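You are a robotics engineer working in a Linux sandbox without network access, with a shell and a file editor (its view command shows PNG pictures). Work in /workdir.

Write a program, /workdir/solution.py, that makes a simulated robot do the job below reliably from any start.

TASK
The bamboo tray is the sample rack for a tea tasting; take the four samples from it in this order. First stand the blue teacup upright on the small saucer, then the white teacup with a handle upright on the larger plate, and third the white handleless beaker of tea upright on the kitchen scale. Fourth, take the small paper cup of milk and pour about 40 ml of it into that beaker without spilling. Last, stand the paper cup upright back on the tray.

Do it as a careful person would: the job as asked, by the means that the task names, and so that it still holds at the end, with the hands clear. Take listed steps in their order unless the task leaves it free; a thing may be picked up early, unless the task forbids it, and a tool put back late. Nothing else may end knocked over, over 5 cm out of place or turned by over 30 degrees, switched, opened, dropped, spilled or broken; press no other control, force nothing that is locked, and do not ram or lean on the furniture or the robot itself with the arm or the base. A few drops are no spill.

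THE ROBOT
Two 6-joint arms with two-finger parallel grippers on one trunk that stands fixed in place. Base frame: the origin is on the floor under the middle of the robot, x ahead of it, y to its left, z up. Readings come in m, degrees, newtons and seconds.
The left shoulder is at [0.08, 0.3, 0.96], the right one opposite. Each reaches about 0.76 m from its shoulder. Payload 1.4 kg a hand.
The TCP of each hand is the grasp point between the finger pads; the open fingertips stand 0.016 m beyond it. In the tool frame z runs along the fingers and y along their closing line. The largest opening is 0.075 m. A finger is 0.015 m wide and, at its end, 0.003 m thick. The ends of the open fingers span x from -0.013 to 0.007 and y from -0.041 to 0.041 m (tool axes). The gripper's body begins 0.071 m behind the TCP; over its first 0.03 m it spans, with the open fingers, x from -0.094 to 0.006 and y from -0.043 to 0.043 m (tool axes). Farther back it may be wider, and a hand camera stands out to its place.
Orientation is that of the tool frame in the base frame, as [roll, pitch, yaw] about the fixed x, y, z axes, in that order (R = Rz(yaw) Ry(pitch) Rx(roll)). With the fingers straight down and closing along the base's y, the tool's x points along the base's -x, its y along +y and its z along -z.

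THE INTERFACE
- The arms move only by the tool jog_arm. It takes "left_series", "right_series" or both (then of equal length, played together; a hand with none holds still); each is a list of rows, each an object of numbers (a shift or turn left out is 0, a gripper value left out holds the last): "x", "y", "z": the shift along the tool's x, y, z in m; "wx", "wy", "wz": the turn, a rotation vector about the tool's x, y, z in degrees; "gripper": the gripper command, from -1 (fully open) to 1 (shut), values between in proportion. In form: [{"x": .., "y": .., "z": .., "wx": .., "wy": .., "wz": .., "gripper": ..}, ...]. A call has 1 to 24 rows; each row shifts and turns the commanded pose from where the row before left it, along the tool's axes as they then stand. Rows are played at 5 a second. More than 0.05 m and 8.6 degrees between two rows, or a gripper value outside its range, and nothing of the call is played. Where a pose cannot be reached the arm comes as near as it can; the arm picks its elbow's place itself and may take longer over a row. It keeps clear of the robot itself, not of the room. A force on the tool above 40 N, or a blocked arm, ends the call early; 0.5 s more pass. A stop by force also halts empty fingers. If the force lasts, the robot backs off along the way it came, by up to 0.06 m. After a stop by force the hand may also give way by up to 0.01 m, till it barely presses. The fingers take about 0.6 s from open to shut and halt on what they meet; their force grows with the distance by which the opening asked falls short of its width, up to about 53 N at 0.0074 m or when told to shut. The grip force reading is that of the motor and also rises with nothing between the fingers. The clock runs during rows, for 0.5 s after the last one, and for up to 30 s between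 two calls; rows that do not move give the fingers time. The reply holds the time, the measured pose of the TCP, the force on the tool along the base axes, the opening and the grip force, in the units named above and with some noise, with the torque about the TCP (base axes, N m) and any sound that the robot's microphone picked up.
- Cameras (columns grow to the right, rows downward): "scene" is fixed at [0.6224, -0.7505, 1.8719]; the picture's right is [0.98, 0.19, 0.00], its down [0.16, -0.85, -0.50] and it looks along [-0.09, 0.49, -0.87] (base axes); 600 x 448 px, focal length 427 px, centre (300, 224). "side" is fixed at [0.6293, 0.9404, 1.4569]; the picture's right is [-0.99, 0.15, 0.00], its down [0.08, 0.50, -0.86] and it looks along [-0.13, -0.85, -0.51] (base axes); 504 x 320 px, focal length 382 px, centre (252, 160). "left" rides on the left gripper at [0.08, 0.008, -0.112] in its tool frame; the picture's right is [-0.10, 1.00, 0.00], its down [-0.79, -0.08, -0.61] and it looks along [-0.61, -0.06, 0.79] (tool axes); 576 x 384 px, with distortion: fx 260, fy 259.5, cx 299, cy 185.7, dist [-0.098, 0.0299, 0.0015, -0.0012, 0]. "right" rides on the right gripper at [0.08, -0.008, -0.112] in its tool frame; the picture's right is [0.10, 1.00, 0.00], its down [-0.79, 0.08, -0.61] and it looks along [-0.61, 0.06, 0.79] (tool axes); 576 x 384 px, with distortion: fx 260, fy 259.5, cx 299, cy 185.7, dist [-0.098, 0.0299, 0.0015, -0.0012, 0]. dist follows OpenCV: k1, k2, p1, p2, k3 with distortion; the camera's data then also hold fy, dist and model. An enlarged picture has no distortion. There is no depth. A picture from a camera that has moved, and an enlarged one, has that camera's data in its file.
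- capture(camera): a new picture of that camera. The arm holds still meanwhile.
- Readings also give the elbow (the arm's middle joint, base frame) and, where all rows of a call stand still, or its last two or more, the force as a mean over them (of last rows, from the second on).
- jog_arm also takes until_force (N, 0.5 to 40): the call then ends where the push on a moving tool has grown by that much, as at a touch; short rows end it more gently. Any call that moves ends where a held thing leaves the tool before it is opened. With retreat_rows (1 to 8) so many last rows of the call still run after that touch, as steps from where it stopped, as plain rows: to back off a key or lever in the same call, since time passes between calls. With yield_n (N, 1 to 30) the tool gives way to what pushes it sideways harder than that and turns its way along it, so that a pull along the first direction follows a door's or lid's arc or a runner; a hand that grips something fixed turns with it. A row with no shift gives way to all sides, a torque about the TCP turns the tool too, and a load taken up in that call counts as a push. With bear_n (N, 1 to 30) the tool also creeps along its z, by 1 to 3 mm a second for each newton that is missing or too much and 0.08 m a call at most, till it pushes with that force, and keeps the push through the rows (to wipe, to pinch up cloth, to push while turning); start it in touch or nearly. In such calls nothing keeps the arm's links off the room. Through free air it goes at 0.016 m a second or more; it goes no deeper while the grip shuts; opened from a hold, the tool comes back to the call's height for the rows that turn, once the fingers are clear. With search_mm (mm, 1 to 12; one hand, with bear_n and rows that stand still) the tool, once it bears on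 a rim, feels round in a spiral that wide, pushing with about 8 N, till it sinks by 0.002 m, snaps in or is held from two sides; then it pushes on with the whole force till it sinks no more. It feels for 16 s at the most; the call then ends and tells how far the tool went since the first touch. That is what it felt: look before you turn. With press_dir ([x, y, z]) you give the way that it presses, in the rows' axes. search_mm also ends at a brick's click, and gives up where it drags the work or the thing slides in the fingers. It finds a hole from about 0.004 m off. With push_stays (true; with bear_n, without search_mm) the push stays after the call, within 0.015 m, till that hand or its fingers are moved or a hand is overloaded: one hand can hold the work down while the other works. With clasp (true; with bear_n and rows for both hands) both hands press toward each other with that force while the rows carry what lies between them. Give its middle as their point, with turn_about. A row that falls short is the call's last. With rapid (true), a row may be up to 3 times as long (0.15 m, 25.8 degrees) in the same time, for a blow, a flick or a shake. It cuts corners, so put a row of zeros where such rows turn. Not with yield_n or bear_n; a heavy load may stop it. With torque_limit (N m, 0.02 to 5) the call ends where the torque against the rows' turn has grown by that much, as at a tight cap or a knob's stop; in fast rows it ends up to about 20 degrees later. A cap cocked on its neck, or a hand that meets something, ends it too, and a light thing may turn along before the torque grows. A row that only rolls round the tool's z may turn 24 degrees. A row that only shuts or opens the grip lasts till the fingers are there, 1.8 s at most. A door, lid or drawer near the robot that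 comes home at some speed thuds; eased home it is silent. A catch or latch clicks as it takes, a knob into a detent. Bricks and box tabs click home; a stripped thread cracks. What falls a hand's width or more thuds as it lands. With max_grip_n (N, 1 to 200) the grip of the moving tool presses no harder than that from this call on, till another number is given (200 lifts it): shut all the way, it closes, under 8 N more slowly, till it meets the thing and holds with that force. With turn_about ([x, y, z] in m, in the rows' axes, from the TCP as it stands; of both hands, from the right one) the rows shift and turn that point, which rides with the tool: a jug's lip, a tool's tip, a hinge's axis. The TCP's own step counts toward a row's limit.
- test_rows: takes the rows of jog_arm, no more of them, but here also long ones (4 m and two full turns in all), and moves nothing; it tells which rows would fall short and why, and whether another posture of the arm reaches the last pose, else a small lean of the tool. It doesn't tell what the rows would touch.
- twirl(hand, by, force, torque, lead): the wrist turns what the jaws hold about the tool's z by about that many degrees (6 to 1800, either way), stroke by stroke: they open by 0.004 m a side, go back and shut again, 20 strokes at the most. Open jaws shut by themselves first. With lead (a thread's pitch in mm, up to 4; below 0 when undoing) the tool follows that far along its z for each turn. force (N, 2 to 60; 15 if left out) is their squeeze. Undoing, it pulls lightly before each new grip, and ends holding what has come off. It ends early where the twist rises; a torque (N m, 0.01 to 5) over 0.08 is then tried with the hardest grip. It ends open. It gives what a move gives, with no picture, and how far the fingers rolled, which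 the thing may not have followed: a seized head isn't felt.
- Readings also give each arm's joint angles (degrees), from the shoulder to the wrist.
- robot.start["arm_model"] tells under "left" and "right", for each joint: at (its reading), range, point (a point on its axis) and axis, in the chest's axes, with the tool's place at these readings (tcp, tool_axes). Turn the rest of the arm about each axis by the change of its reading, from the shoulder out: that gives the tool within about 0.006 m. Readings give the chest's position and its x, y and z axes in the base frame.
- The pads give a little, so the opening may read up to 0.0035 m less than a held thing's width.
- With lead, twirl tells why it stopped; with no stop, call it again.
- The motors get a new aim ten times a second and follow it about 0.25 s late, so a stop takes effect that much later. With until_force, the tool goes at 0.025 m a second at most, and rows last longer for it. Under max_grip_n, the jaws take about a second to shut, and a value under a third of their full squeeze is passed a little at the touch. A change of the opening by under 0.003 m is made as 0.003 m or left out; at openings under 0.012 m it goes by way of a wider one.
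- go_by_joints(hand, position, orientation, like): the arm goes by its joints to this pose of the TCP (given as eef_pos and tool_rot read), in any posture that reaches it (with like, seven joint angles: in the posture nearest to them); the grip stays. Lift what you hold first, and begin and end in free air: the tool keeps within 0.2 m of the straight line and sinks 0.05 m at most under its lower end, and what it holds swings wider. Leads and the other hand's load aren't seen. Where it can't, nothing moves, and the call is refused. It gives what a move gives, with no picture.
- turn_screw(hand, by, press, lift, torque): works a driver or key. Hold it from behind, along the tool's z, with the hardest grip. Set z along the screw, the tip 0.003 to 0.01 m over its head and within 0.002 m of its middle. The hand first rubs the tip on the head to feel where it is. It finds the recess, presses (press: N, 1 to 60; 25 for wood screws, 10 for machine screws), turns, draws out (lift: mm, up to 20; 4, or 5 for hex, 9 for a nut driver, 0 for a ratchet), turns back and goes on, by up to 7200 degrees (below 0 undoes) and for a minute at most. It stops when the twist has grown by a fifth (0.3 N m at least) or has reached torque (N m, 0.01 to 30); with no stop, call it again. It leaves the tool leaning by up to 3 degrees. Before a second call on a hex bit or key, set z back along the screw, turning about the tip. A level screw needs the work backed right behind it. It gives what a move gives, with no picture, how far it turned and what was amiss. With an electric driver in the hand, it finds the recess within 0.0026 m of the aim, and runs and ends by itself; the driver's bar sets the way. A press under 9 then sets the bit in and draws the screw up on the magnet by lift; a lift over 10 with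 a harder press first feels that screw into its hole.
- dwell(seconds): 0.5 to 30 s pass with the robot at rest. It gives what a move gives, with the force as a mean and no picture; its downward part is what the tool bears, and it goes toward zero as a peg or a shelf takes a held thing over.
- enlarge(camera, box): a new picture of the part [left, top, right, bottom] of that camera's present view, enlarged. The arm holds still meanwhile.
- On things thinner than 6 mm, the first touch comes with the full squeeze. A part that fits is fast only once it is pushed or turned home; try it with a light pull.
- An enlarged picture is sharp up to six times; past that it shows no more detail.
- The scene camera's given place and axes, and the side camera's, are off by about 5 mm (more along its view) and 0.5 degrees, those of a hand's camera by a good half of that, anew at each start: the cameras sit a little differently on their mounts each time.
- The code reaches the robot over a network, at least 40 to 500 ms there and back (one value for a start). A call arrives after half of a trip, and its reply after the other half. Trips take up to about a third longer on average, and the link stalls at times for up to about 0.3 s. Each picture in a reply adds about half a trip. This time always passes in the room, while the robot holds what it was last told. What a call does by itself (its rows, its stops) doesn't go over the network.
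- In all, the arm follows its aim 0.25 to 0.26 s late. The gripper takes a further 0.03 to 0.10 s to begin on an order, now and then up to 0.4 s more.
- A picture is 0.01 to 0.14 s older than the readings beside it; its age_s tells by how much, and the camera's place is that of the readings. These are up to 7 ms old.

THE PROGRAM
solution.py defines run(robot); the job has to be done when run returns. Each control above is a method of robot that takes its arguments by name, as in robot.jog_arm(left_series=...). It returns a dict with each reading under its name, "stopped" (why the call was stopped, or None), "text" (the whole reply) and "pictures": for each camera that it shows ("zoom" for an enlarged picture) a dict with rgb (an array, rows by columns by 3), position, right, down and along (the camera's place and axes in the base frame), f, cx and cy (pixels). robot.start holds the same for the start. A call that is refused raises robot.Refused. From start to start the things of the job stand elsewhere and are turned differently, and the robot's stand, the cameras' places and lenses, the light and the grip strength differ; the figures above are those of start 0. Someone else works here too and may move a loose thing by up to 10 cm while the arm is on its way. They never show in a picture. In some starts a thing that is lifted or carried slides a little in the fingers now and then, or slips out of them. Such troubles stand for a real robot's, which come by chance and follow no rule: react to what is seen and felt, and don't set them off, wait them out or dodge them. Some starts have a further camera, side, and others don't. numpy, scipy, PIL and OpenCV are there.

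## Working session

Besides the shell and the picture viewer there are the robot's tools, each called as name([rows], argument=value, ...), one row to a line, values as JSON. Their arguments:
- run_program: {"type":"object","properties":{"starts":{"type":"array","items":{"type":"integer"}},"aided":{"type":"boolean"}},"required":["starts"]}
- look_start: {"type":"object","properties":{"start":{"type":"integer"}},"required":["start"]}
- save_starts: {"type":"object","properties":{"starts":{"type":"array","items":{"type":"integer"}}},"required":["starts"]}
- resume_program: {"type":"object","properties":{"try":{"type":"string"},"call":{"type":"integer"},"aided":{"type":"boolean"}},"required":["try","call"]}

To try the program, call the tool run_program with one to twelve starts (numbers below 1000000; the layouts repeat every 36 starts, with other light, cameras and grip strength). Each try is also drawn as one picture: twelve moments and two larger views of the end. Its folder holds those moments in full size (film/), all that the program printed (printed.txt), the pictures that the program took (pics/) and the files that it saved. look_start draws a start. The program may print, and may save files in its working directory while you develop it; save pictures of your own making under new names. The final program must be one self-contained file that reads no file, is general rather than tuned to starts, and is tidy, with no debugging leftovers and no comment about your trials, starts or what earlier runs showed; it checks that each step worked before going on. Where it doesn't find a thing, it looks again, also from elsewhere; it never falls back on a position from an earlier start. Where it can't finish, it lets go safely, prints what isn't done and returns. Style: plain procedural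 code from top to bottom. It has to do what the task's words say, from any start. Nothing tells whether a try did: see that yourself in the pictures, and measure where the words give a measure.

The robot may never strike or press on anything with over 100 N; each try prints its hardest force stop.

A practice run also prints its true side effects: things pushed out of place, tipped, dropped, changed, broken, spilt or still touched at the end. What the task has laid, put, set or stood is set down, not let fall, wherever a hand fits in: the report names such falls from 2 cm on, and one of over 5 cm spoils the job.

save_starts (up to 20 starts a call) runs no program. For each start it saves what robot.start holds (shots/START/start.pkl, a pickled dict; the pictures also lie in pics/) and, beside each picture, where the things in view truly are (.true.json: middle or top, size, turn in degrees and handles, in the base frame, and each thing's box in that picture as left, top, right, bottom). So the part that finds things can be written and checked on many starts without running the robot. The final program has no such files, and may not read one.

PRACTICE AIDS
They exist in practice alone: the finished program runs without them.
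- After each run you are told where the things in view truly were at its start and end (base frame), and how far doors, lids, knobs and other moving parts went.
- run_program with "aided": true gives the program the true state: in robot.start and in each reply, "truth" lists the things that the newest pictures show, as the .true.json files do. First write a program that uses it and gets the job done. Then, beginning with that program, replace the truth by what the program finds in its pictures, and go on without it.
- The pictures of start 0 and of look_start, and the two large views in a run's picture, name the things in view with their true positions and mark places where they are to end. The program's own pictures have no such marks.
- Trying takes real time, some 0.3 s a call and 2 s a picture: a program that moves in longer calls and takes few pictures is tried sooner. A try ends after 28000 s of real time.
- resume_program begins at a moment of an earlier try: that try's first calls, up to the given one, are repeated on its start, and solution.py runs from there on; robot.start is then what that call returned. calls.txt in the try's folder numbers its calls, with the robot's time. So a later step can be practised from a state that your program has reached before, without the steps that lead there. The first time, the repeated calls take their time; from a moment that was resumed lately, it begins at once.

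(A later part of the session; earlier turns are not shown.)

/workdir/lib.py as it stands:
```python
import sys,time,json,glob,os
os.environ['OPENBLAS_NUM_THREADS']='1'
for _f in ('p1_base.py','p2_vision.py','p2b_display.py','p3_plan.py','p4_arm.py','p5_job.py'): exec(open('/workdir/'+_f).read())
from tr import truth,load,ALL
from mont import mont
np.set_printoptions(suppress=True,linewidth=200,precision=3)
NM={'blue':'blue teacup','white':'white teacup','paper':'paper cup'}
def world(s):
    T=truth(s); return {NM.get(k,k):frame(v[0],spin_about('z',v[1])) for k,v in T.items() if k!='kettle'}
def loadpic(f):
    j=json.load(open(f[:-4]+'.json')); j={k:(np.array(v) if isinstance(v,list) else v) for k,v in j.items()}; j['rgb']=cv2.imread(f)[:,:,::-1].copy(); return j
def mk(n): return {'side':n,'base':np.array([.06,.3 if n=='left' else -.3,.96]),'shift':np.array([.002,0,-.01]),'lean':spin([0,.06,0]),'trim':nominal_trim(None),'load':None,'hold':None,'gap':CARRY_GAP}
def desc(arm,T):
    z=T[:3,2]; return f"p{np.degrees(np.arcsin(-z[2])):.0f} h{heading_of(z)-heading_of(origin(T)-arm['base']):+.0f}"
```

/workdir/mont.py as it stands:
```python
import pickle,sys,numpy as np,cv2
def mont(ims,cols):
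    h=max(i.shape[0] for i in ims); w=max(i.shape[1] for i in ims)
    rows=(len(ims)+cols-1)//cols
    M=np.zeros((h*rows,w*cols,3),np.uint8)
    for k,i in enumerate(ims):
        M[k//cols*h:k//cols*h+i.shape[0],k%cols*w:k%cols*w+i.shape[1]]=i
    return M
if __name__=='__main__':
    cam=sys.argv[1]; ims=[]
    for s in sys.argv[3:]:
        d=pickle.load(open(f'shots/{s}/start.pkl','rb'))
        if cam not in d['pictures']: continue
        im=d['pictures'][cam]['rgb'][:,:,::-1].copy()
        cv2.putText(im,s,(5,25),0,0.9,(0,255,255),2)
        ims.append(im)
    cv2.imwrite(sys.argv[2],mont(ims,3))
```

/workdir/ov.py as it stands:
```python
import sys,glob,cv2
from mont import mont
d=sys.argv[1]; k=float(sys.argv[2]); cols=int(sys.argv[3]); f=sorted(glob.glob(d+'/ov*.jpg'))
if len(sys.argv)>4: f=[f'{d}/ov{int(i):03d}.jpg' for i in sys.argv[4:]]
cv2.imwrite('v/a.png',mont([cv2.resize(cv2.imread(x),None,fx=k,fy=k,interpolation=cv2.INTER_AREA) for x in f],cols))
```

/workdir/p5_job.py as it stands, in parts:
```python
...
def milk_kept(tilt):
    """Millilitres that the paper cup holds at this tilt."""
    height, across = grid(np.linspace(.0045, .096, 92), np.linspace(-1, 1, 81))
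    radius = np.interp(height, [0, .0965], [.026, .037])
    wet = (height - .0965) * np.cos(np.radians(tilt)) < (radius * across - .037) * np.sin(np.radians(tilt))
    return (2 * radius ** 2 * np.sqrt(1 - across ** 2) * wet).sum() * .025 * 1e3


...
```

```bash
cd /workdir; awk '/PICK beaker/{c++} c>=1' runs/022_start190/log.txt | cut -c1-180 | head -75
```

```text
[188 242s] PICK beaker
[193 253s]   in_place ov30 beaker None q0.92 s0.18 [-6  8  9]
[194 253s]   sight ov31 beaker d [ -9  -3 -10] tilt [1.4 1.1] q0.90 s0.86 
[195 253s]   sight ov32 beaker d [ -9  -3 -10] tilt [1.4 1.1] q0.90 s0.86 
[195 253s]   shift [9 6 3] lean [ 0.6  0.5 -0.8]
[201 261s]   sight ov33 beaker d [0 0 1] tilt [0.2 0.5] q0.70 s0.86 
[201 261s]   shift [8 7 3] lean [ 0.7 -0.  -0.9]
[203 266s]  shut l room 27 p[675 205 982] pitch 40 lag[-1  0  5] r[-0.4 -0.1 -0. ] w7.7
[210 274s]   sight ov34 beaker d [ 1  2 -3] tilt [-0.9 -2.2] q0.44 s0.80 REJECTED
[210 274s]   sight ov35 beaker d [ -4   9 -15] tilt [7.8 5.4] q0.49 s0.76 REJECTED
[210 274s]  hold l room 28 p[ 679  203 1001] pitch 37 lag[ 7 -2 38] r[-0.5 -4.8 -0.2] w3.7 cup[668 163 935] tilt 3.0 true[663 152 916] 1
[210 274s] PUT scale
[216 282s]    step [665 164 929] miss [ 3 -1  5] w3.7
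[217 282s]   sight ov36 beaker d [ 1  1 -1] tilt [-1.  -0.8] q0.37 s0.78 REJECTED
[217 282s]   sight ov37 beaker d [ -6  11 -14] tilt [10.3  7.9] q0.57 s0.76 REJECTED
[217 282s]  hold l room 20 p[ 682  202 1001] pitch 38 lag[17 -4 60] r[-1.7 -9.2 -0.3] w3.7 cup[670 162 934] tilt 1.9 true[666 151 915] 2
[219 286s]    step [663 180 934] miss [ 6 -5  0] w3.7
[225 292s]    step [659 199 935] miss [-6  5 -2] w3.5
[228 296s]    step [656 215 935] miss [-3 -1 -3] w3.5
[230 298s]    step [652 233 935] miss [ 0 -4 -3] w3.5
[231 298s]   sight ov38 beaker d [ 6 -1 -3] tilt [-1.4  0.5] q0.55 s0.75 REJECTED
[231 298s]   sight ov39 beaker d [ 6 -4 -4] tilt [-4.3  2.5] q0.71 s0.77 
[231 298s]  hold l room 35 p[660 270 999] pitch 41 lag[ 17 -29  29] r[-4.4 -6.1 -3.1] w3.5 cup[656 225 929] tilt 5.0 true[657 206 912] 16
[232 301s]   TRUTH MOVED paper cup [-2 12  0]
[232 301s]   TRUTH MOVED tray [ 1 15  0]
[233 302s]   TRUTH MOVED tray [ 8 11  0]
[237 306s]    step [647 251 935] miss [-3  1 -3] w3.2
[238 306s]   in_place ov40 tray False q0.70 s0.50 [ 0 26  3]
[239 308s]   TRUTH MOVED paper cup [-9 14  0]
[239 308s]   TRUTH MOVED tray [-4 19  0]
[244 314s]    step [642 269 954] miss [ 0 -2 -4] w3.0
[246 316s]    step [636 287 954] miss [ 0  0 -3] w3.0
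[247 317s]    step [630 301 954] miss [-1  0  0] w3.0
[248 317s]   sight ov41 beaker d [-6  1 -6] tilt [2.5 2.6] q0.49 s0.84 REJECTED
[248 317s]   sight ov42 beaker d [ 24   0 -15] tilt [  3.8 -12.4] q0.70 s0.84 
[248 317s]  hold l room 51 p[ 627  341 1027] pitch 40 lag[ -9   0 -34] r[0.2 5.8 0.1] w3.0 cup[653 300 940] tilt 13.1 true[633 290 925] 13
[254 327s]    step [623 318 952] miss [ 0  0 -9] w3.0
[256 330s]    step [616 334 938] miss [-1  1 -1] w3.0
[258 332s]    step [608 350 947] miss [0 1 1] w3.0
[261 336s]    step [600 365 957] miss [-1  0  0] w3.0
[262 336s]   sight ov43 beaker d [-2  1 -2] tilt [0.7 1.5] q0.87 s0.85 
[262 336s]  hold l room 19 p[ 581  410 1045] pitch 52 lag[ -6   1 -26] r[ 0.   4.6 -0.1] w3.0 cup[597 367 955] tilt 1.7 true[589 359 955] 1
[263 338s]    step [590 383 957] miss [-2  1  0] w3.0
[264 340s]    step [581 397 957] miss [-3 -1 -1] w3.0
[265 341s]    step [571 411 957] miss [-2 -1 -1] w3.0
[266 342s]    step [561 425 957] miss [-2 -1 -3] w3.0
[267 342s]   sight ov44 beaker d [ 0  1 -1] tilt [0.1 0.3] q0.95 s0.84 
[267 342s]  hold l room 37 p[ 534  464 1044] pitch 51 lag[ -7  -1 -26] r[-0.7  4.8 -0. ] w3.0 cup[558 424 954] tilt 0.3 true[550 416 953] 2
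[268 345s]    step [549 440 957] miss [-3 -2 -2] w3.0
[269 346s]    step [538 452 957] miss [-2 -2 -2] w2.5
[270 348s]    step [527 464 957] miss [-2 -2 -2] w2.5
[271 349s]    step [514 477 957] miss [-4 -2 -2] w2.5
[272 349s]   sight ov45 beaker d [-4  3 -6] tilt [1.9 3.5] q0.87 s0.84 
[272 349s]  hold l room 41 p[ 480  510 1044] pitch 51 lag[ -8  -3 -23] r[-1.5  4.7 -0.2] w2.5 cup[506 477 949] tilt 4.0 true[500 468 948] 2
[274 353s]   z 935 935 934 934 934 934 934 934 932 931 931 932 933 933 932 933 932 928 929 929 930 930 931 933 945 950 949 946 949 949 951 954 969 947 958 943 960 943 927 936 943 9
[276 353s]   sight ov46 beaker d [0 0 0] tilt [ 0.3 -0.2] q0.84 s0.84 
[276 353s]  hold l room 48 p[ 477  509 1033] pitch 48 lag[-13  -4 -22] r[-1.3  4.3 -0. ] w2.5 cup[512 476 940] tilt 0.4 true[503 469 939] 3
[283 363s]  lowered miss [3 1 0] l room 49 p[ 482  511 1020] pitch 47 lag[1 1 3] r[ 0.7 -1.  -0.1] w2.5 cup[519 479 928] tilt 1.2 true[507 472 928] 1
[292 374s] survey ov47 lost [] tray[7 7] paper[7 4] plate[8 6] sauce[ 5 13] scale[ 6 11] blue [ 8 -2] white[14 -3] beake[7 8]
[292 374s] PICK paper cup
[298 387s]   sight ov48 paper cup d [0 4 5] tilt [1.1 0.2] q0.93 s0.82 
[298 387s]   shift [ 8  6 -1] lean [ 1.4 -0.4 -1.7]
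[304 394s]   sight ov49 paper cup d [ 2  2 -3] tilt [-0.1 -0.2] q0.84 s0.77 
[304 394s]   shift [6 4 1] lean [ 1.3 -0.3 -1.7]
[306 400s]  shut l room 60 p[ 489  166 1004] pitch 37 lag[2 1 7] r[ 0.3 -1.3  0.6] w7.0
[310 404s]   sight ov50 paper cup d [ 3 -1  0] tilt [-1.  -1.9] q0.95 s0.69 
[310 404s]  hold l room 63 p[ 490  166 1016] pitch 37 lag[-4  1 -4] r[-0.4  1.4 -0. ] w6.3 cup[498 197 927] tilt 2.1 true[487 195 926] 3
[311 404s]   glance scene 300
[313 407s]   glance scene 300
[315 409s]   glance scene 300
[316 411s]    step [495 199 925] miss [-1  0  0] w6.3
[317 411s]   sight ov51 paper cup d [0 0 2] tilt [ 0.  -1.4] q1.00 s0.69 
[317 411s]  hold l room 65 p[ 489  166 1013] pitch 39 lag[-6  1 -7] r[-0.1  1.3 -0. ] w6.3 cup[494 199 927] tilt 1.4 true[486 196 925] 1
[318 413s]    step [502 213 925] miss [ 0 -2  1] w6.3
[320 415s]    step [509 227 929] miss [ 0 -4  1] w6.3
```

```bash
cd /workdir && awk '/PICK paper/{c++} c>=1' runs/022_start192/log.txt | grep -v "glance" | cut -c1-180 | sed -n '1,130p' | grep -v "sight" | tail -90
```

```text
[287 395s]    step [485 216 935] miss [-1 -4 -1] w5.4
[288 396s]    step [489 229 935] miss [ 1 -4  0] w5.4
[289 396s]   in_place ov44 scale None q1.00 s0.25 [0 1 0]
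[290 398s]    step [493 244 935] miss [-1 -3  0] w5.4
[291 398s]  hold l room 47 p[ 494  206 1020] pitch 46 lag[-5 -2 -5] r[-0.1  0.8 -0.8] w5.4 cup[493 240 935] tilt 0.4 true[491 216 934] 1
[292 401s]    step [496 257 935] miss [-1 -3  0] w5.4
[293 401s]   in_place ov46 scale None q1.00 s0.25 [1 1 1]
[295 404s]    step [498 272 928] miss [ 1  1 -3] w5.4
[297 407s]    step [500 286 938] miss [1 0 0] w5.4
[298 407s]   in_place ov47 scale None q1.00 s0.23 [0 4 1]
[299 409s]    step [502 301 938] miss [1 1 0] w5.4
[300 409s]  hold l room 45 p[ 511  268 1023] pitch 46 lag[-2 -3 -3] r[-0.4  0.9 -0.6] w5.4 cup[503 301 938] tilt 0.2 true[502 278 937] 2
[301 412s]    step [504 317 938] miss [ 0  1 -1] w5.4
[303 414s]    step [504 331 938] miss [-1  1 -1] w5.4
[304 416s]   z 928 926 925 935 936 935 935 934 935 935 935 933 925 934 937 937 936 936 949
[307 421s]  tip 36.0 tw0 is 35.5 w5.4 room 54 lip[ 13 -30  41] true lip[ 18 -22  46] 35
[308 421s]  hold l room 54 p[ 503  330 1080] pitch 36 lag[ -1  -1 -11] r[ 0.3  2.1 -0.1] w5.4 cup[513 312 991] tilt 35.6 true[501 314 966] 35
[309 421s]   in_place ov50 beaker None q0.90 s0.29 [-6  2  0]
[311 421s]   shift [ 3 31 -2] lean [ 2.6  0.4 -2.5]
[313 428s]  tip 36.0 tw0 is 35.7 w5.4 room 55 lip[ 11 -30  42] true lip[ 13 -30  45] 35
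[314 430s]  tip 43.0 tw0 is 42.4 w5.4 room 59 lip[  8 -26  41] true lip[ 10 -27  44] 41
[320 436s]  tip 49.0 tw0 is 48.9 w5.4 room 62 lip[  4 -19  41] true lip[  6 -20  45] 48
[326 443s]  tip 54.2 tw0 is 54.0 w5.4 room 57 lip[  4 -16  40] true lip[  6 -17  44] 53
[332 450s]  tip 58.8 tw0 is 58.4 w5.4 room 53 lip[  5 -15  41] true lip[  7 -16  46] 57
[338 456s]  tip 63.5 tw0 is 63.3 w5.4 room 48 lip[  5 -14  35] true lip[  7 -15  39] 62
[346 469s]  tip 0.0 tw0 is 1.4 w5.4 room 41 lip[ 34 -93  47] true lip[ 38 -92  46] 3
[358 483s]    step [501 329 938] miss [-1 -1  3] w5.4
[359 483s]  hold l room 44 p[ 511  294 1025] pitch 46 lag[-1  1 -6] r[-0.5  1.2 -0.4] w5.4 cup[500 327 939] tilt 0.2 true[497 297 936] 2
[360 486s]    step [498 328 938] miss [-2 -1  1] w5.4
[361 486s]   in_place ov54 scale None q1.00 s0.35 [ 2 -8  7]
[362 488s]    step [494 327 938] miss [-2 -3  1] w5.4
[363 489s]   z 940 938 939 949
[365 494s]  tip 36.0 tw0 is 35.6 w5.4 room 54 lip[  9 -32  41] true lip[ 11 -34  44] 35
[366 494s]  hold l room 54 p[ 491  326 1080] pitch 36 lag[ 0  0 -9] r[ 0.4  2.  -0.1] w5.4 cup[502 305 990] tilt 35.8 true[488 300 964] 35
[367 494s]   in_place ov56 beaker None q1.00 s0.12 [-5  1  3]
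[369 494s]   shift [ 1 31 -1] lean [ 2.7  0.6 -2.7]
[371 501s]  tip 36.0 tw0 is 36.0 w5.4 room 51 lip[  8 -32  44] true lip[ 12 -33  47] 35
[373 505s]  tip 66.7 tw0 is 66.5 w5.4 room 36 lip[  8 -13  35] true lip[ 10 -12  39] 66
[379 516s]  tip 0.0 tw0 is 1.2 w5.4 room 42 lip[ 29 -93  45] true lip[ 34 -92  44] 1
[388 526s]    step [496 328 938] miss [1 0 2] w5.4
[389 526s]  hold l room 46 p[ 505  295 1026] pitch 47 lag[-1 -1  2] r[-0.5  0.3 -0.1] w5.4 cup[497 328 939] tilt 0.7 true[496 298 937] 1
[391 529s]    step [500 329 938] miss [1 1 0] w5.4
[393 531s]    step [504 331 938] miss [2 0 1] w5.4
[394 532s]   z 945 939 934 938 938 951
[397 538s]  tip 36.0 tw0 is 35.8 w5.1 room 52 lip[ 13 -29  43] true lip[ 17 -29  45] 35
[398 538s]  hold l room 52 p[ 503  332 1083] pitch 37 lag[-1  0 -7] r[ 0.2  1.6 -0.2] w5.1 cup[513 312 993] tilt 36.0 true[500 307 964] 35
[399 538s]   in_place ov61 beaker None q0.91 s0.30 [-5 -3  3]
[401 538s]   shift [ 0 30  1] lean [ 2.9  0.6 -2.9]
[402 544s]  tip 36.0 tw0 is 36.0 w5.1 room 52 lip[ 12 -29  43] true lip[ 17 -28  44] 35
[404 548s]  tip 68.3 tw0 is 68.3 w5.1 room 42 lip[  8 -12  33] true lip[ 12 -10  36] 67
[410 560s]  tip 0.0 tw0 is 1.2 w5.1 room 37 lip[ 38 -91  47] true lip[ 44 -89  45] 1
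[421 571s]    step [504 331 938] miss [0 1 3] w5.1
[422 571s]  hold l room 41 p[ 516  299 1027] pitch 48 lag[-1  0  1] r[-0.6  0.4 -0.3] w5.1 cup[505 330 940] tilt 0.6 true[505 301 937] 1
[423 573s]    step [504 331 938] miss [0 0 1] w5.1
[425 575s]   z 944 940 938 949
[428 581s]  tip 36.0 tw0 is 35.5 w5.1 room 52 lip[ 12 -30  42] true lip[ 18 -29  42] 35
[429 581s]  hold l room 52 p[ 502  332 1081] pitch 37 lag[ 0  0 -8] r[ 0.7  1.3 -0.2] w5.1 cup[512 312 991] tilt 35.8 true[501 307 961] 35
[430 581s]   in_place ov66 beaker None q0.91 s0.30 [-5 -3  3]
[432 581s]   shift [ 2 31 -1] lean [ 2.9  0.3 -2.6]
[434 586s]  tip 36.0 tw0 is 35.9 w5.1 room 51 lip[ 12 -30  40] true lip[ 15 -30  43] 35
[436 591s]  tip 69.3 tw0 is 69.3 w4.6 room 41 lip[  8 -13  35] true lip[ 15 -10  39] 68
[444 604s]  tip 0.0 tw0 is 1.2 w4.6 room 36 lip[ 37 -92  51] true lip[ 47 -88  50] 6
[451 610s] PUT tray
[453 613s]    step [503 330 938] miss [-1  0 -2] w4.3
[454 613s]  hold l room 40 p[ 514  298 1022] pitch 48 lag[-1  1 -4] r[-0.5  1.1 -0.1] w4.3 cup[512 333 935] tilt 4.3 true[506 302 929] 5
[456 617s]    step [504 318 938] miss [-1 -1  0] w4.3
[458 619s]    step [505 304 938] miss [ 1  0 -2] w4.3
[459 620s]    step [506 291 938] miss [ 1  1 -3] w4.3
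[460 620s]   in_place ov70 scale None q1.00 s0.29 [0 2 0]
[463 624s]    step [506 277 929] miss [ 0 -1 -3] w4.3
[464 624s]  hold l room 37 p[ 507  242 1013] pitch 53 lag[  0   1 -10] r[0.  1.5 0.3] w4.3 cup[507 277 926] tilt 1.2 true[503 246 923] 1
[467 629s]    step [507 262 935] miss [0 0 1] w4.3
[468 629s]   in_place ov72 scale None q1.00 s0.23 [1 1 1]
[469 630s]    step [508 249 935] miss [-2  0 -2] w4.3
[471 633s]    step [510 234 935] miss [0 0 0] w4.3
[472 633s]   in_place ov73 scale None q1.00 s0.23 [1 2 1]
[473 635s]    step [511 218 935] miss [-3  1 -1] w4.3
[474 635s]  hold l room 34 p[ 503  186 1021] pitch 55 lag[-4  3 -2] r[0.2 0.6 0.5] w4.3 cup[508 220 933] tilt 0.4 true[505 190 932] 1
[475 637s]    step [513 205 935] miss [0 0 0] w4.3
[476 637s]   in_place ov75 scale None q1.00 s0.23 [0 4 1]
[477 639s]    step [516 188 935] miss [-1  1 -1] w4.3
[478 641s]    step [518 173 935] miss [0 2 0] w4.3
[479 641s]   in_place ov76 scale None q1.00 s0.29 [1 1 1]
[480 643s]    step [521 158 935] miss [1 1 1] w4.3
[481 643s]  hold l room 33 p[ 508  127 1024] pitch 55 lag[-1  3  0] r[0.3 0.3 0.5] w4.3 cup[520 159 938] tilt 0.6 true[517 129 934] 1
[482 646s]    step [524 139 925] miss [-1  1  0] w4.1
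[483 646s]   in_place ov78 scale None q1.00 s0.31 [0 1 0]
[484 648s]    step [527 123 925] miss [-1  1  0] w4.1
[485 650s]    step [529 106 925] miss [0 0 2] w4.1
[487 652s]    step [532  89 925] miss [ 0  1 -1] w3.5
```

```bash
cd /workdir && awk -F'[][ ]' '$2>=485' runs/022_start192/log.txt | grep -v "glance\|sight" | cut -c1-180 | head -50; sed -n '200,212p;488,502p' runs/022_start190/calls.txt | cut -c1-200 | head -14;  sed -n '488,502p' runs/022_start192/calls.txt | cut -c1-200; grep -h "shut l\|shut r" -A4 runs/022_*/log.txt | grep -v "sight\|PUT\|step\|glance\|^--" | cut -c1-150 | awk '/shut/{s=$0; getline; if ($0 ~ /hold/) print substr(s,index(s,"pitch")) " || " substr($0,index($0,"pitch"))}' | head -60
```

```text
[485 650s]    step [529 106 925] miss [0 0 2] w4.1
[487 652s]    step [532  89 925] miss [ 0  1 -1] w3.5
[488 652s]  hold l room 31 p[ 512   61 1010] pitch 54 lag[-1  3 -1] r[0.1 0.2 0.3] w3.5 cup[541  84 924] tilt 5.9 true[533  57 915] 6
[489 654s]    step [533  74 925] miss [1 0 1] w3.5
[491 656s]    step [535  56 925] miss [-2  0  2] w3.5
[492 658s] PUT BACK
[493 658s] survey ov80 lost [] tray[10 13] plate[9 9] sauce[9 9] scale[ 7 24] blue [ 3 15] white[10 10] beake[ 6 31]
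[494 659s] PUT BACK
[495 659s] survey ov81 lost [] tray[10 13] plate[9 9] sauce[9 9] scale[ 7 24] blue [ 3 15] white[10 10] beake[ 6 31]
[500 665s] PUT BACK
[501 665s] survey ov82 lost [] tray[10 13] plate[9 9] sauce[9 9] scale[ 7 24] blue [ 3 15] white[10 10] beake[ 6 31]
[505 670s]    step [533  74 925] miss [0 1 0] w3.5
[506 671s]    step [533  75 925] miss [0 0 3] w3.5
[507 671s]  hold l room 0 p[ 511   48 1015] pitch 60 lag[-4 -2 -4] r[-0.   0.6 -0.7] w3.5 cup[533  75 928] tilt 0.2 true[528  42 923] 1
[508 674s]    step [518  86 925] miss [ 0  0 -1] w3.5
[510 676s]    step [503  97 925] miss [ 0  2 -1] w3.5
[511 677s]    step [488 107 925] miss [ 1  2 -2] w3.5
[513 679s]    step [473 118 925] miss [0 3 0] w3.5
[514 679s]  hold l room 30 p[ 453   92 1012] pitch 60 lag[-3  1 -5] r[ 0.6  0.9 -0.7] w3.5 cup[473 122 925] tilt 0.7 true[469  91 920] 1
[515 682s]    step [458 129 925] miss [ 1  3 -1] w3.5
[517 684s]   z 921 931 921 924 927 924 923 922 925 924 924
[518 684s]  hold l room 31 p[ 439  102 1011] pitch 60 lag[-2  2 -6] r[ 0.3  0.8 -0.7] w3.5 cup[461 130 921] tilt 1.8 true[456 101 916] 2
[523 690s]  lowered miss [-1  1  4] l room 29 p[ 437  100 1010] pitch 61 lag[-1  2  3] r[-0.6 -1.   0.1] w3.5 cup[458 128 921] tilt 1.1 true[454 100 915] 2
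[532 705s] survey ov86 lost [] tray[ 6 17] plate[9 9] sauce[9 9] scale[ 7 24] blue [ 3 15] white[10  9] beake[ 5 32] paper[ 4 24]
[532 705s] PICK paper cup
[538 715s]   shift [ 5 22 -6] lean [ 2.6  0.3 -2.4]
[545 724s]   shift [ 4 21 -5] lean [ 2.6  0.3 -2.4]
[552 736s]  shut l room 55 p[ 474  155 1006] pitch 46 lag[-3 -4  0] r[-1.1  0.  -0.9] w4.3
[555 739s]  hold l room 53 p[ 473  155 1017] pitch 45 lag[-4  1 -5] r[ 0.6  0.3 -0.5] w4.3 cup[458 121 929] tilt 1.7 true[453  98 929] 3
[555 739s] PUT tray
[556 741s]    step [459 123 925] miss [1 2 2] w4.3
[557 741s]  hold l room 54 p[ 473  157 1017] pitch 45 lag[-2  2 -6] r[ 0.2  0.8 -0.2] w4.3 cup[460 124 928] tilt 0.5 true[455 102 928] 2
[559 744s]    step [473 110 925] miss [-1  1  1] w4.3
[562 747s]    step [487  96 925] miss [ 1 -1  2] w4.3
[563 749s]    step [500  82 925] miss [0 0 1] w4.3
[565 750s]    step [513  67 925] miss [1 1 2] w4.3
[566 750s]  hold l room 50 p[ 526  101 1017] pitch 44 lag[-4  6  0] r[ 0.1 -0.1 -0.4] w4.3 cup[514  68 928] tilt 0.7 true[509  47 927] 2
[567 753s]    step [524  53 925] miss [1 0 2] w4.3
[570 756s]    step [536  37 925] miss [ 1 -1  2] w4.3
[571 757s]   z 927 930 925 928 926 926 927 927 927 926 926
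[573 757s]  hold l room 44 p[ 550   68 1015] pitch 45 lag[-3  3  2] r[ 0.2 -0.1 -0.4] w4.3 cup[538  34 925] tilt 2.0 true[533  14 926] 2
[579 765s]  lowered miss [-2  1 -2] l room 45 p[ 548   70 1005] pitch 46 lag[-3  2  3] r[-0.4 -0.7 -0. ] w4.3 cup[535  38 914] tilt 0.8 true[530  16 916] 0
[589 781s] survey ov93 lost [] tray[ 6 18] plate[9 9] sauce[9 9] scale[ 7 24] blue [ 3 15] white[10  9] beake[ 5 32] paper[ 7 20]
[589 781s] END real 1672 blue [-1 -1  4] t0 white[-13  -9   6] t0 beake[ 13 -19  18] t0 paper[ 0 -4  6] t0
200 261.2 s jog_arm
201 261.4 s capture
202 264.1 s jog_arm
203 265.6 s jog_arm
204 267.7 s jog_arm
205 269.1 s jog_arm
206 270.2 s jog_arm
207 271.4 s jog_arm
208 272.6 s jog_arm
209 273.7 s jog_arm
210 274.0 s capture
211 276.9 s jog_arm
212 277.8 s jog_arm
488 626.5 s capture
488 652.2 s capture
489 654.5 s jog_arm
490 654.9 s capture
491 656.5 s jog_arm
492 657.5 s jog_arm
493 657.8 s capture
494 659.3 s jog_arm
495 659.6 s capture
496 660.9 s jog_arm
497 662.0 s jog_arm
498 663.0 s jog_arm
499 664.0 s jog_arm
500 665.0 s jog_arm
501 665.3 s capture
502 667.0 s jog_arm
pitch 46 lag[1 0 6] r[ 0.1 -0.7 -0.2] w5.5 || pitch 45 lag[ -8  -1 -20] r[-0.8  3.4  0.2] w5.1 cup[ 508 -100  929] tilt 2.3 true[ 504 -111  925] 3
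pitch 39 lag[ 0 -3  5] r[-0.6 -0.7 -0.7] w5.5 || pitch 39 lag[ -7  -2 -10] r[0.1 2.8 0. ] w5.5 cup[ 659 -101  931] tilt 2.0 true[ 655 -110  929] 3
pitch 38 lag[-2 -1  7] r[-0.1 -0.2 -0.2] w7.4 || pitch 38 lag[ -8   3 -24] r[2.4 4.  0.1] w7.4 cup[649  73 922] tilt 2.7 true[646  59 920] 2
pitch 37 lag[3 1 8] r[-0.1 -1.1  0.2] w7.0 || pitch 37 lag[-3  3 -3] r[ 0.   1.5 -0. ] w6.2 cup[503  70 925] tilt 2.1 true[500  62 923] 2
pitch 46 lag[ 3 -3  1] r[-0.6 -0.9 -0.4] w6.1 || pitch 45 lag[-7 -3 -7] r[-0.4  2.3 -0. ] w5.5 cup[512 -20 932] tilt 0.4 true[506  -9 929] 1
pitch 31 lag[ 3 -3  8] r[-0.2 -1.3 -1. ] w7.0 || pitch 32 lag[ -6  -5 -25] r[-1.5  4.3 -0.3] w7.0 cup[661 -22 932] tilt 4.2 true[651 -11 930] 2
pitch 33 lag[1 0 8] r[-0.7 -0.8  0.1] w9.3 || pitch 34 lag[-11   3 -25] r[1.8 4.4 0. ] w8.7 cup[655 158 927] tilt 2.5 true[647 160 926] 0
pitch 28 lag[-1  2 -6] r[0.5 0.3 0.3] w6.4 || pitch 28 lag[-5  2 -7] r[ 0.2  1.1 -0.1] w5.8 cup[505 152 922] tilt 1.7 true[497 160 921] 3
pitch 45 lag[ 3 -3  0] r[-0.1 -0.7 -0.3] w5.5 || pitch 44 lag[ -6  -5 -10] r[-0.6  2.5  0.3] w5.5 cup[516  -9 931] tilt 1.4 true[509  -7 928] 1
pitch 29 lag[ 5 -4 12] r[ 0.2 -1.9 -0.5] w8.0 || pitch 28 lag[ -7  -4 -17] r[-0.7  3.5 -0. ] w7.3 cup[666  -5 928] tilt 3.9 true[653  -7 922] 5
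pitch 40 lag[-1  0  5] r[-0.4 -0.1 -0. ] w7.7 || pitch 37 lag[ 7 -2 38] r[-0.5 -4.8 -0.2] w3.7 cup[668 163 935] tilt 3.0 true[663 152 916] 1
pitch 37 lag[2 1 7] r[ 0.3 -1.3  0.6] w7.0 || pitch 37 lag[-4  1 -4] r[-0.4  1.4 -0. ] w6.3 cup[498 197 927] tilt 2.1 true[487 195 926] 3
pitch 35 lag[2 1 6] r[ 0.4 -1.3  0.5] w7.7 || pitch 35 lag[-2 -1 -7] r[-0.5  0.9  0.2] w7.0 cup[505 196 926] tilt 1.9 true[494 193 927] 3
pitch 35 lag[ 3  0 10] r[ 0.2 -1.7  0.4] w5.7 || pitch 34 lag[-3 -1 -6] r[-0.4  1.   0.2] w5.5 cup[514 186 929] tilt 3.3 true[503 185 928] 3
pitch 46 lag[2 0 4] r[-0.1 -0.7 -0.3] w5.1 || pitch 45 lag[ -7  -1 -20] r[-0.7  3.4  0.3] w5.1 cup[ 498 -106  930] tilt 2.0 true[ 505 -110  926] 2
pitch 31 lag[ 2 -3 13] r[-0.4 -1.5 -0.7] w7.0 || pitch 30 lag[ -6  -3 -15] r[-0.3  3.   0.1] w7.0 cup[ 650 -107  930] tilt 3.8 true[ 653 -110  926] 4
pitch 38 lag[0 0 4] r[-0.  -0.5 -0.3] w8.2 || pitch 38 lag[ -9   3 -24] r[ 2.5  4.1 -0.1] w8.2 cup[641  68 923] tilt 2.3 true[647  60 921] 1
pitch 37 lag[1 1 7] r[-0.1 -1.1  0.3] w7.0 || pitch 37 lag[ -5   2 -11] r[ 0.6  1.9 -0.1] w6.2 cup[491  68 925] tilt 0.4 true[498  64 924] 2
pitch 45 lag[ 2 -4  4] r[-0.8 -1.3 -0.6] w5.4 || pitch 45 lag[-7 -3 -9] r[-0.6  2.3 -0.1] w5.4 cup[461 -41 931] tilt 3.2 true[456 -60 928] 2
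pitch 29 lag[ 2 -2  7] r[-0.1 -0.9 -0.6] w7.0 || pitch 30 lag[ -7  -3 -27] r[-1.  4.  0.] w6.5 cup[611 -40 928] tilt 3.0 true[602 -61 923] 3
pitch 46 lag[ 0 -1 -6] r[-0.6  0.6  0. ] w6.5 || pitch 46 lag[ -9   3 -18] r[ 2.   3.1 -0.1] w6.2 cup[607 135 925] tilt 0.9 true[599 108 925] 1
pitch 46 lag[2 2 5] r[ 0.4 -1.   0.2] w6.2 || pitch 45 lag[-4  3 -6] r[-0.4  1.1 -0. ] w5.4 cup[453 133 927] tilt 2.0 true[449 113 925] 3
pitch 46 lag[-3 -4  0] r[-1.1  0.  -0.9] w4.3 || pitch 45 lag[-4  1 -5] r[ 0.6  0.3 -0.5] w4.3 cup[458 121 929] tilt 1.7 true[453  98 929] 3
pitch 46 lag[ 1 -2  1] r[-0.5 -0.6 -0.4] w5.3 || pitch 45 lag[-7 -3 -8] r[-0.1  2.2 -0.1] w5.3 cup[ 505 -118  933] tilt 2.4 true[ 508 -111  929] 3
pitch 31 lag[ 1  0 13] r[-0.2 -1.7 -0.5] w6.4 || pitch 30 lag[ -8  -1 -12] r[-0.   3.1 -0. ] w6.4 cup[ 658 -113  931] tilt 3.2 true[ 655 -112  929] 4
pitch 34 lag[ 0 -3 -6] r[-0.5  0.6 -0.2] w7.4 || pitch 35 lag[-10   3 -33] r[ 2.5  4.7 -0.1] w7.1 cup[649  59 925] tilt 1.0 true[649  61 924] 1
pitch 31 lag[2 1 6] r[ 0.1 -1.2  0.3] w6.4 || pitch 31 lag[ -4   3 -13] r[ 0.6  1.9 -0. ] w5.5 cup[502  55 921] tilt 2.7 true[500  61 919] 4
pitch 45 lag[ 3 -4 -4] r[-1.1 -0.1 -0.5] w5.4 || pitch 45 lag[ -7  -5 -18] r[-1.2  2.9  0.2] w5.0 cup[504 -25 931] tilt 0.5 true[505 -11 930] 0
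pitch 32 lag[ 4 -5 -2] r[-0.8 -0.6 -0.7] w7.2 || pitch 32 lag[ -6  -5 -27] r[-1.3  3.9 -0. ] w7.2 cup[650 -31 927] tilt 0.4 true[649 -17 926] 2
pitch 42 lag[  2  -3 -10] r[-0.2  0.9 -0.4] w7.4 || pitch 42 lag[ -9   3 -18] r[1.9 3.6 0.1] w7.2 cup[649 141 928] tilt 1.2 true[649 160 927] 2
pitch 44 lag[ 2  0 -5] r[-0.2  0.4 -0.2] w6.9 || pitch 44 lag[ -9   2 -19] r[1.2 3.4 0.1] w6.9 cup[634 246 918] tilt 0.9 true[636 242 933] 1
pitch 46 lag[1 2 3] r[ 0.5 -0.9  0.4] w5.4 || pitch 45 lag[-4  3 -9] r[-0.1  1.6  0.1] w5.0 cup[503 143 926] tilt 1.9 true[500 163 924] 2
pitch 45 lag[3 1 8] r[ 0.1 -1.5 -0.3] w6.5 || pitch 44 lag[ -7  -2 -10] r[-0.8  2.2 -0.2] w5.9 cup[510  11 926] tilt 2.6 true[507  -9 922] 3
pitch 31 lag[ 3 -3  7] r[-0.5 -1.3 -0.9] w6.4 || pitch 32 lag[ -7  -4 -26] r[-1.2  4.2 -0.1] w6.1 cup[654   8 928] tilt 1.4 true[651 -10 924] 2
pitch 40 lag[-1 -1 -7] r[-0.4  1.  -0.1] w7.2 || pitch 40 lag[ -8   0 -19] r[ 0.8  3.3 -0.1] w5.3 cup[653 175 918] tilt 2.3 true[651 154 916] 2
pitch 44 lag[2 3 6] r[ 0.5 -0.9  0.7] w7.0 || pitch 43 lag[-3  1 -8] r[-0.3  1.4  0.2] w6.1 cup[498 183 923] tilt 1.2 true[494 164 921] 2
```

```bash
cd /workdir && python3 ov.py runs/022_start190 .55 3 33 34 35 37 39 42
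```

```text
(no output)
```

View /workdir/v/a.png

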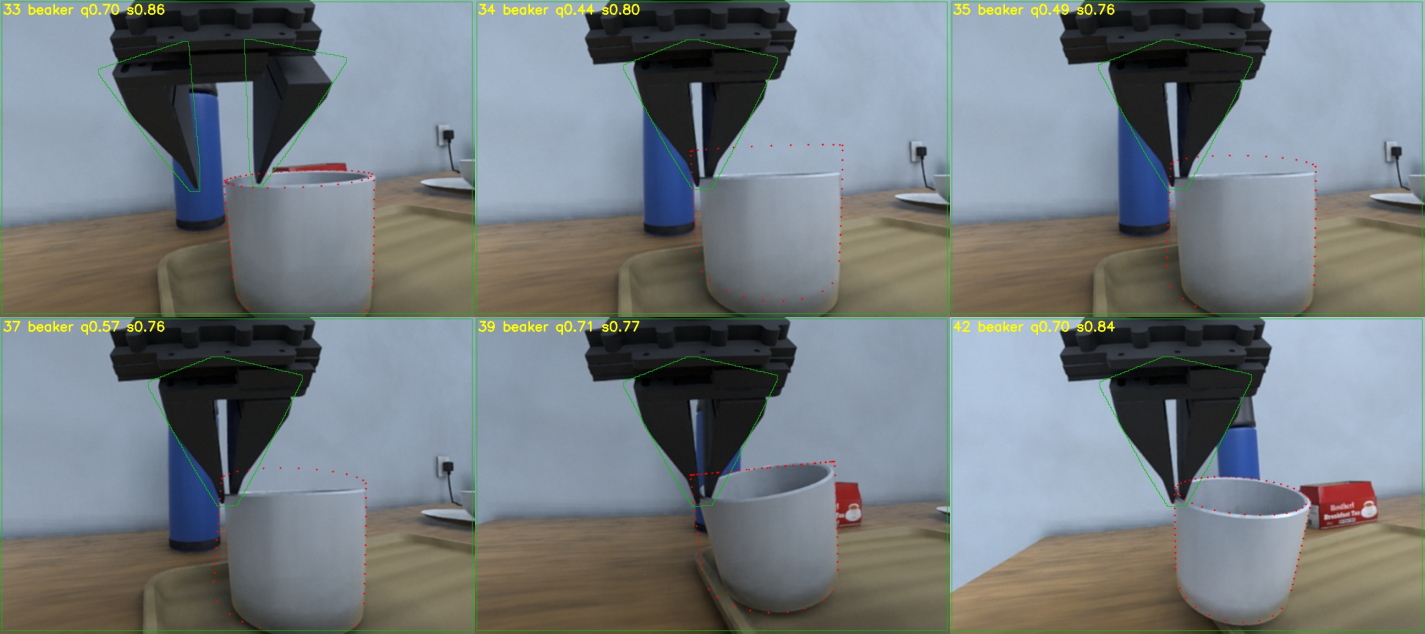

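```bash
cd /workdir && cat pours.py; python3 pours.py runs/022_* 2>&1 | cut -c1-260; awk '/PICK paper/{c++} c>=1' runs/022_start190/log.txt | grep -v "glance\|step\|sight\|in_place" | cut -c1-170 | head -48
```

```text
import glob,re,sys
for d in sorted(sum([glob.glob(f'runs/{a}_*') for a in sys.argv[1:]],[])):
    o=[];last=None
    try: L=open(d+'/log.txt').read().splitlines()
    except: continue
    for l in L:
        m=re.search(r'tip ([\d.]+) is ([\d.]+)',l)
        if m and float(m[1])>36.01: o.append(f'| {float(m[1]):.0f}/{float(m[2]):.0f}')
        if m and float(m[1])==0: o.append('v')
        m=re.search(r'glance (\w+) (\w+)',l)
        if m and m[2]!='None': o.append(m[2])
    print(d[5:],*o)
[292 374s] PICK paper cup
[298 387s]   shift [ 8  6 -1] lean [ 1.4 -0.4 -1.7]
[304 394s]   shift [6 4 1] lean [ 1.3 -0.3 -1.7]
[306 400s]  shut l room 60 p[ 489  166 1004] pitch 37 lag[2 1 7] r[ 0.3 -1.3  0.6] w7.0
[310 404s]  hold l room 63 p[ 490  166 1016] pitch 37 lag[-4  1 -4] r[-0.4  1.4 -0. ] w6.3 cup[498 197 927] tilt 2.1 true[487 195 926] 3
[317 411s]  hold l room 65 p[ 489  166 1013] pitch 39 lag[-6  1 -7] r[-0.1  1.3 -0. ] w6.3 cup[494 199 927] tilt 1.4 true[486 196 925] 1
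[324 418s]  hold l room 60 p[ 525  222 1024] pitch 40 lag[-5 -2 -5] r[-0.2  1.1 -0.5] w6.3 cup[523 255 937] tilt 0.7 true[515 250 936] 1
[332 427s]  hold l room 57 p[ 551  290 1028] pitch 40 lag[-5 -3 -7] r[-0.3  1.3 -0.4] w6.3 cup[543 322 941] tilt 0.2 true[537 317 940] 1
[336 432s]  hold l room 55 p[ 558  324 1035] pitch 40 lag[-5 -3 -5] r[-0.5  1.2 -0.4] w5.7 cup[552 355 948] tilt 1.9 true[545 352 943] 4
[340 437s]  hold l room 54 p[ 562  356 1023] pitch 42 lag[-6 -3 -6] r[-0.7  1.3 -0.4] w5.7 cup[551 389 937] tilt 0.1 true[545 384 934] 2
[341 439s]   z 924 926 930 936 937 935 937 940 940 941 945 948 942 937 950
[345 446s]  tip 36.0 tw0 is 35.8 w5.7 room 57 lip[ 11 -31  40] true lip[ 10 -23  42] 35
[346 446s]  hold l room 57 p[ 547  388 1080] pitch 33 lag[ -1   0 -12] r[-0.2  2.5  0.3] w5.7 cup[556 369 990] tilt 35.3 true[538 393 961] 35
[348 446s]   shift [-4  6  7] lean [ 1.2  0.  -1.7]
[350 452s]  tip 36.0 tw0 is 36.1 w5.5 room 57 lip[ 12 -30  43] true lip[ 22 -26  39] 36
[351 453s]  tip 43.0 tw0 is 42.6 w5.7 room 59 lip[ 13 -24  45] true lip[ 23 -22  41] 43
[357 459s]  tip 49.0 tw0 is 48.7 w5.5 room 53 lip[ 11 -18  42] true lip[ 22 -15  39] 49
[363 465s]  tip 54.2 tw0 is 54.1 w5.5 room 48 lip[ 10 -14  41] true lip[ 19 -11  38] 54
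[369 471s]  tip 58.8 tw0 is 58.9 w5.5 room 44 lip[ 10 -14  40] true lip[ 20 -11  36] 59
[375 481s]  tip 0.0 tw0 is 1.4 w5.5 room 49 lip[ 37 -94  46] true lip[ 49 -90  39] 2
[383 489s]  hold l room 54 p[ 565  353 1023] pitch 42 lag[-3 -1 -2] r[-0.7  0.6  0.2] w5.5 cup[553 384 936] tilt 1.2 true[558 380 927] 2
[387 494s]   z 947 936 936 938 947
[390 499s]  tip 36.0 tw0 is 35.5 w5.3 room 58 lip[ 12 -30  43] true lip[ 26 -26  38] 36
[391 499s]  hold l room 58 p[ 549  388 1083] pitch 33 lag[ -2  -2 -13] r[-0.1  2.5  0.1] w5.3 cup[565 370 992] tilt 36.2 true[555 390 960] 36
[393 499s]   shift [-4  4  7] lean [ 1.3 -0.1 -1.8]
[395 505s]  tip 36.0 tw0 is 36.0 w5.3 room 52 lip[ 11 -30  45] true lip[ 22 -25  41] 36
[397 509s]  tip 63.4 tw0 is 63.2 w5.3 room 37 lip[  8 -11  34] true lip[17 -5 32] 63
[403 519s]  tip 0.0 tw0 is 1.1 w4.0 room 44 lip[ 36 -90  43] true lip[ 55 -81  37] 9
[410 525s]  hold l room 47 p[ 561  356 1027] pitch 46 lag[-3 -2 -3] r[-1.   0.8  0.1] w4.0 cup[565 394 939] tilt 7.2 true[564 390 925] 9
[416 533s]   z 939 940 940 953 945 949
[421 540s]  tip 36.0 tw0 is 36.1 w4.0 room 40 lip[ 16 -29  43] true lip[ 26 -23  39] 36
[422 540s]  hold l room 40 p[ 554  391 1086] pitch 40 lag[ -1   0 -16] r[-0.4  2.5  0.2] w4.0 cup[570 373 994] tilt 36.3 true[561 396 961] 36
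[424 540s]   shift [1 9 5] lean [ 1.6 -0.1 -2. ]
[426 545s]  tip 36.0 tw0 is 36.2 w4.0 room 41 lip[ 15 -30  41] true lip[ 20 -27  40] 36
[428 550s]  tip 66.7 tw0 is 66.2 w4.0 room 35 lip[  8 -13  34] true lip[ 12 -12  32] 65
[434 560s]  tip 0.0 tw0 is 2.1 w4.0 room 20 lip[ 43 -91  53] true lip[ 50 -89  49] 3
[439 564s] PUT BACK
[440 564s] survey ov64 lost [] tray[7 9] plate[8 6] sauce[ 5 13] scale[ 6 11] blue [ 8 -2] white[14 -3] beake[7 8]
[442 567s]  hold l room 28 p[ 568  353 1025] pitch 53 lag[ -1   0 -13] r[-0.7  1.8 -0. ] w4.0 cup[557 386 935] tilt 0.4 true[557 381 929] 1
[449 575s]  hold l room 33 p[ 551  297 1031] pitch 53 lag[-1  1 -9] r[-0.1  1.6  0.6] w4.0 cup[548 332 942] tilt 0.6 true[547 326 935] 2
[456 583s]  hold l room 38 p[ 529  243 1026] pitch 52 lag[ 1  2 -8] r[-0.2  1.4  0.6] w4.0 cup[533 277 936] tilt 0.9 true[531 271 930] 2
[463 590s]  hold l room 42 p[ 498  192 1018] pitch 53 lag[ 0  2 -8] r[0.2 1.3 0.8] w4.0 cup[509 226 929] tilt 1.6 true[507 219 922] 2
[467 596s]   z 936 938 940 943 941 939 936 936 936 935 937 936 927 926 926 926
[468 596s]  hold l room 43 p[ 483  168 1015] pitch 53 lag[ 1  0 -7] r[0.2 1.3 0.7] w4.0 cup[495 200 927] tilt 0.9 true[495 193 920] 1
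[473 602s]  lowered miss [-1 -1  6] l room 42 p[ 483  168 1010] pitch 54 lag[-1 -2  3] r[-0.5 -0.5  0. ] w4.0 cup[495 199 922] tilt 0.6 true[494 191 916] 1
[482 616s] survey ov70 lost [] tray[8 7] plate[8 6] sauce[ 5 13] scale[ 6 11] blue [ 8 -2] white[14 -3] beake[7 9] paper[7 4]
[482 616s] PICK paper cup
[488 626s]   shift [ 7  5 -1] lean [ 1.5 -0.7 -1.9]
```

```bash
cd /workdir && sed -i 's/tip (\[\\d.\]+) is/tip ([\\d.]+) (?:tw\\d+ )?is/' pours.py && python3 pours.py 022 | cut -c1-420; for s in 190 192; do grep -h glance runs/022_start$s/log.txt | awk '{print $4":"$5}' | tr '\n' ' ' | sed 's/scene/S/g; s/side/D/g'; echo; done; python3 -c "
exec(open('lib.py').read())
print([(t,round(milk_kept(t))) for t in range(36,92,4)])"
```

```text
022_start180 300 300 300 | 43/42 300 300 300 | 49/49 299 300 300 300 | 54/54 300 300 300 | 59/58 297 300 302 306 306 306 | 63/63 307 316 320 322 326 326 326 | 65/65 323 329 331 332 334 338 v 334 338 338 338
022_start181 300 300 300 | 43/43 300 300 300 | 49/49 300 300 300 | 54/54 300 300 300 | 59/59 300 300 300 | 64/63 301 310 312 315 315 315 | 67/66 319 328 330 333 333 334 334 334 | 68/67 332 335 339 v 337 339 339 339
022_start190 300 300 300 | 43/43 300 300 300 | 49/49 300 300 300 | 54/54 300 300 300 | 59/59 v 301 301 301 | 63/63 v 314 314 314 | 67/66 v 330 330 330 330 330 330 | 60/60 330 330 330 | 61/61 330 330 330 | 62/62 330 330 330 | 64/63 330 330 330 | 65/65 v 331 331 331 | 66/66 v 331 331 331 331 331 331 | 59/59 331 331 331 | 60/60 331 331 331 | 62/61 331 331 331 | 63/62 331 331 331 | 64/64 331 331 331 | 65/65 v 332 332 332
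022_start191 300 300 300 | 43/43 300 300 300 | 49/49 300 300 300 | 54/54 300 300 300 | 59/59 298 302 303 303 303 | 63/63 310 322 325 328 328 328 | 65/65 327 331 335 335 335 | 66/66 333 335 337 337 337 | 67/67 335 342 v 347 347 347
022_start192 300 300 300 | 43/42 300 300 300 | 49/49 300 300 300 | 54/54 300 300 300 | 59/58 300 300 300 | 64/63 302 v 314 315 313 315 315 315 | 67/66 v 327 329 329 329 | 68/68 v 336 335 336 336 336 | 69/69 337 v 342 343 343 343
022_start193 300 300 300 | 43/43 300 300 300 | 49/48 300 300 300 | 54/53 300 300 300 | 59/58 300 300 300 | 64/63 298 305 306 309 311 312 315 315 315 | 67/67 316 326 329 333 333 333 | 68/68 330 335 336 336 336 | 69/68 336 339 v 341 343 343 343
022_start194 300 300 300 | 43/42 300 300 300 | 49/48 300 300 300 | 54/54 300 300 300 | 59/58 300 300 300 | 64/63 307 320 323 328 328 328 | 65/65 327 332 334 334 335 337 338 v 339 341 341 341
022_start195 300 300 300 | 43/42 300 300 300 | 49/48 300 300 300 | 54/54 300 300 300 | 59/58 300 300 300 | 64/63 307 317 319 321 322 323 323 324 324 325 325 325 | 65/65 326 330 333 332 336 333 334 335 335 337 337 339 v 342 343 343 343
S:300 S:300 S:300 S:300 S:300 S:300 S:300 S:300 S:300 S:300 S:300 S:300 S:None D:None S:301 S:301 S:301 S:None D:None S:314 S:314 S:314 S:None D:None S:330 S:330 S:330 S:330 S:330 S:330 S:330 S:330 S:330 S:330 S:330 S:330 S:330 S:330 S:330 S:330 S:330 S:330 S:None D:None S:331 S:331 S:331 S:None D:None S:331 S:331 S:331 S:331 S:331 S:331 S:331 S:331 S:331 S:331 S:331 S:331 S:331 S:331 S:331 S:331 S:331 S:331 S:331 S:331 S:331 S:None D:None S:332 S:332 S:332 S:None D:None S:334 S:334 S:334 S:None D:None S:339 S:339 S:339 
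S:None D:300 D:300 D:300 D:300 D:300 D:300 D:300 D:300 D:300 D:300 D:300 D:300 D:300 D:300 D:300 D:302 D:None S:None D:314 D:315 D:313 D:315 D:315 D:315 D:None S:None D:327 D:329 D:329 D:329 D:None S:None D:336 D:335 D:336 D:336 D:336 D:337 D:None S:None D:342 D:343 D:343 D:343 
[(36, 191), (40, 178), (44, 163), (48, 146), (52, 128), (56, 108), (60, 86), (64, 66), (68, 46), (72, 30), (76, 16), (80, 5), (84, 0), (88, 0)]
```

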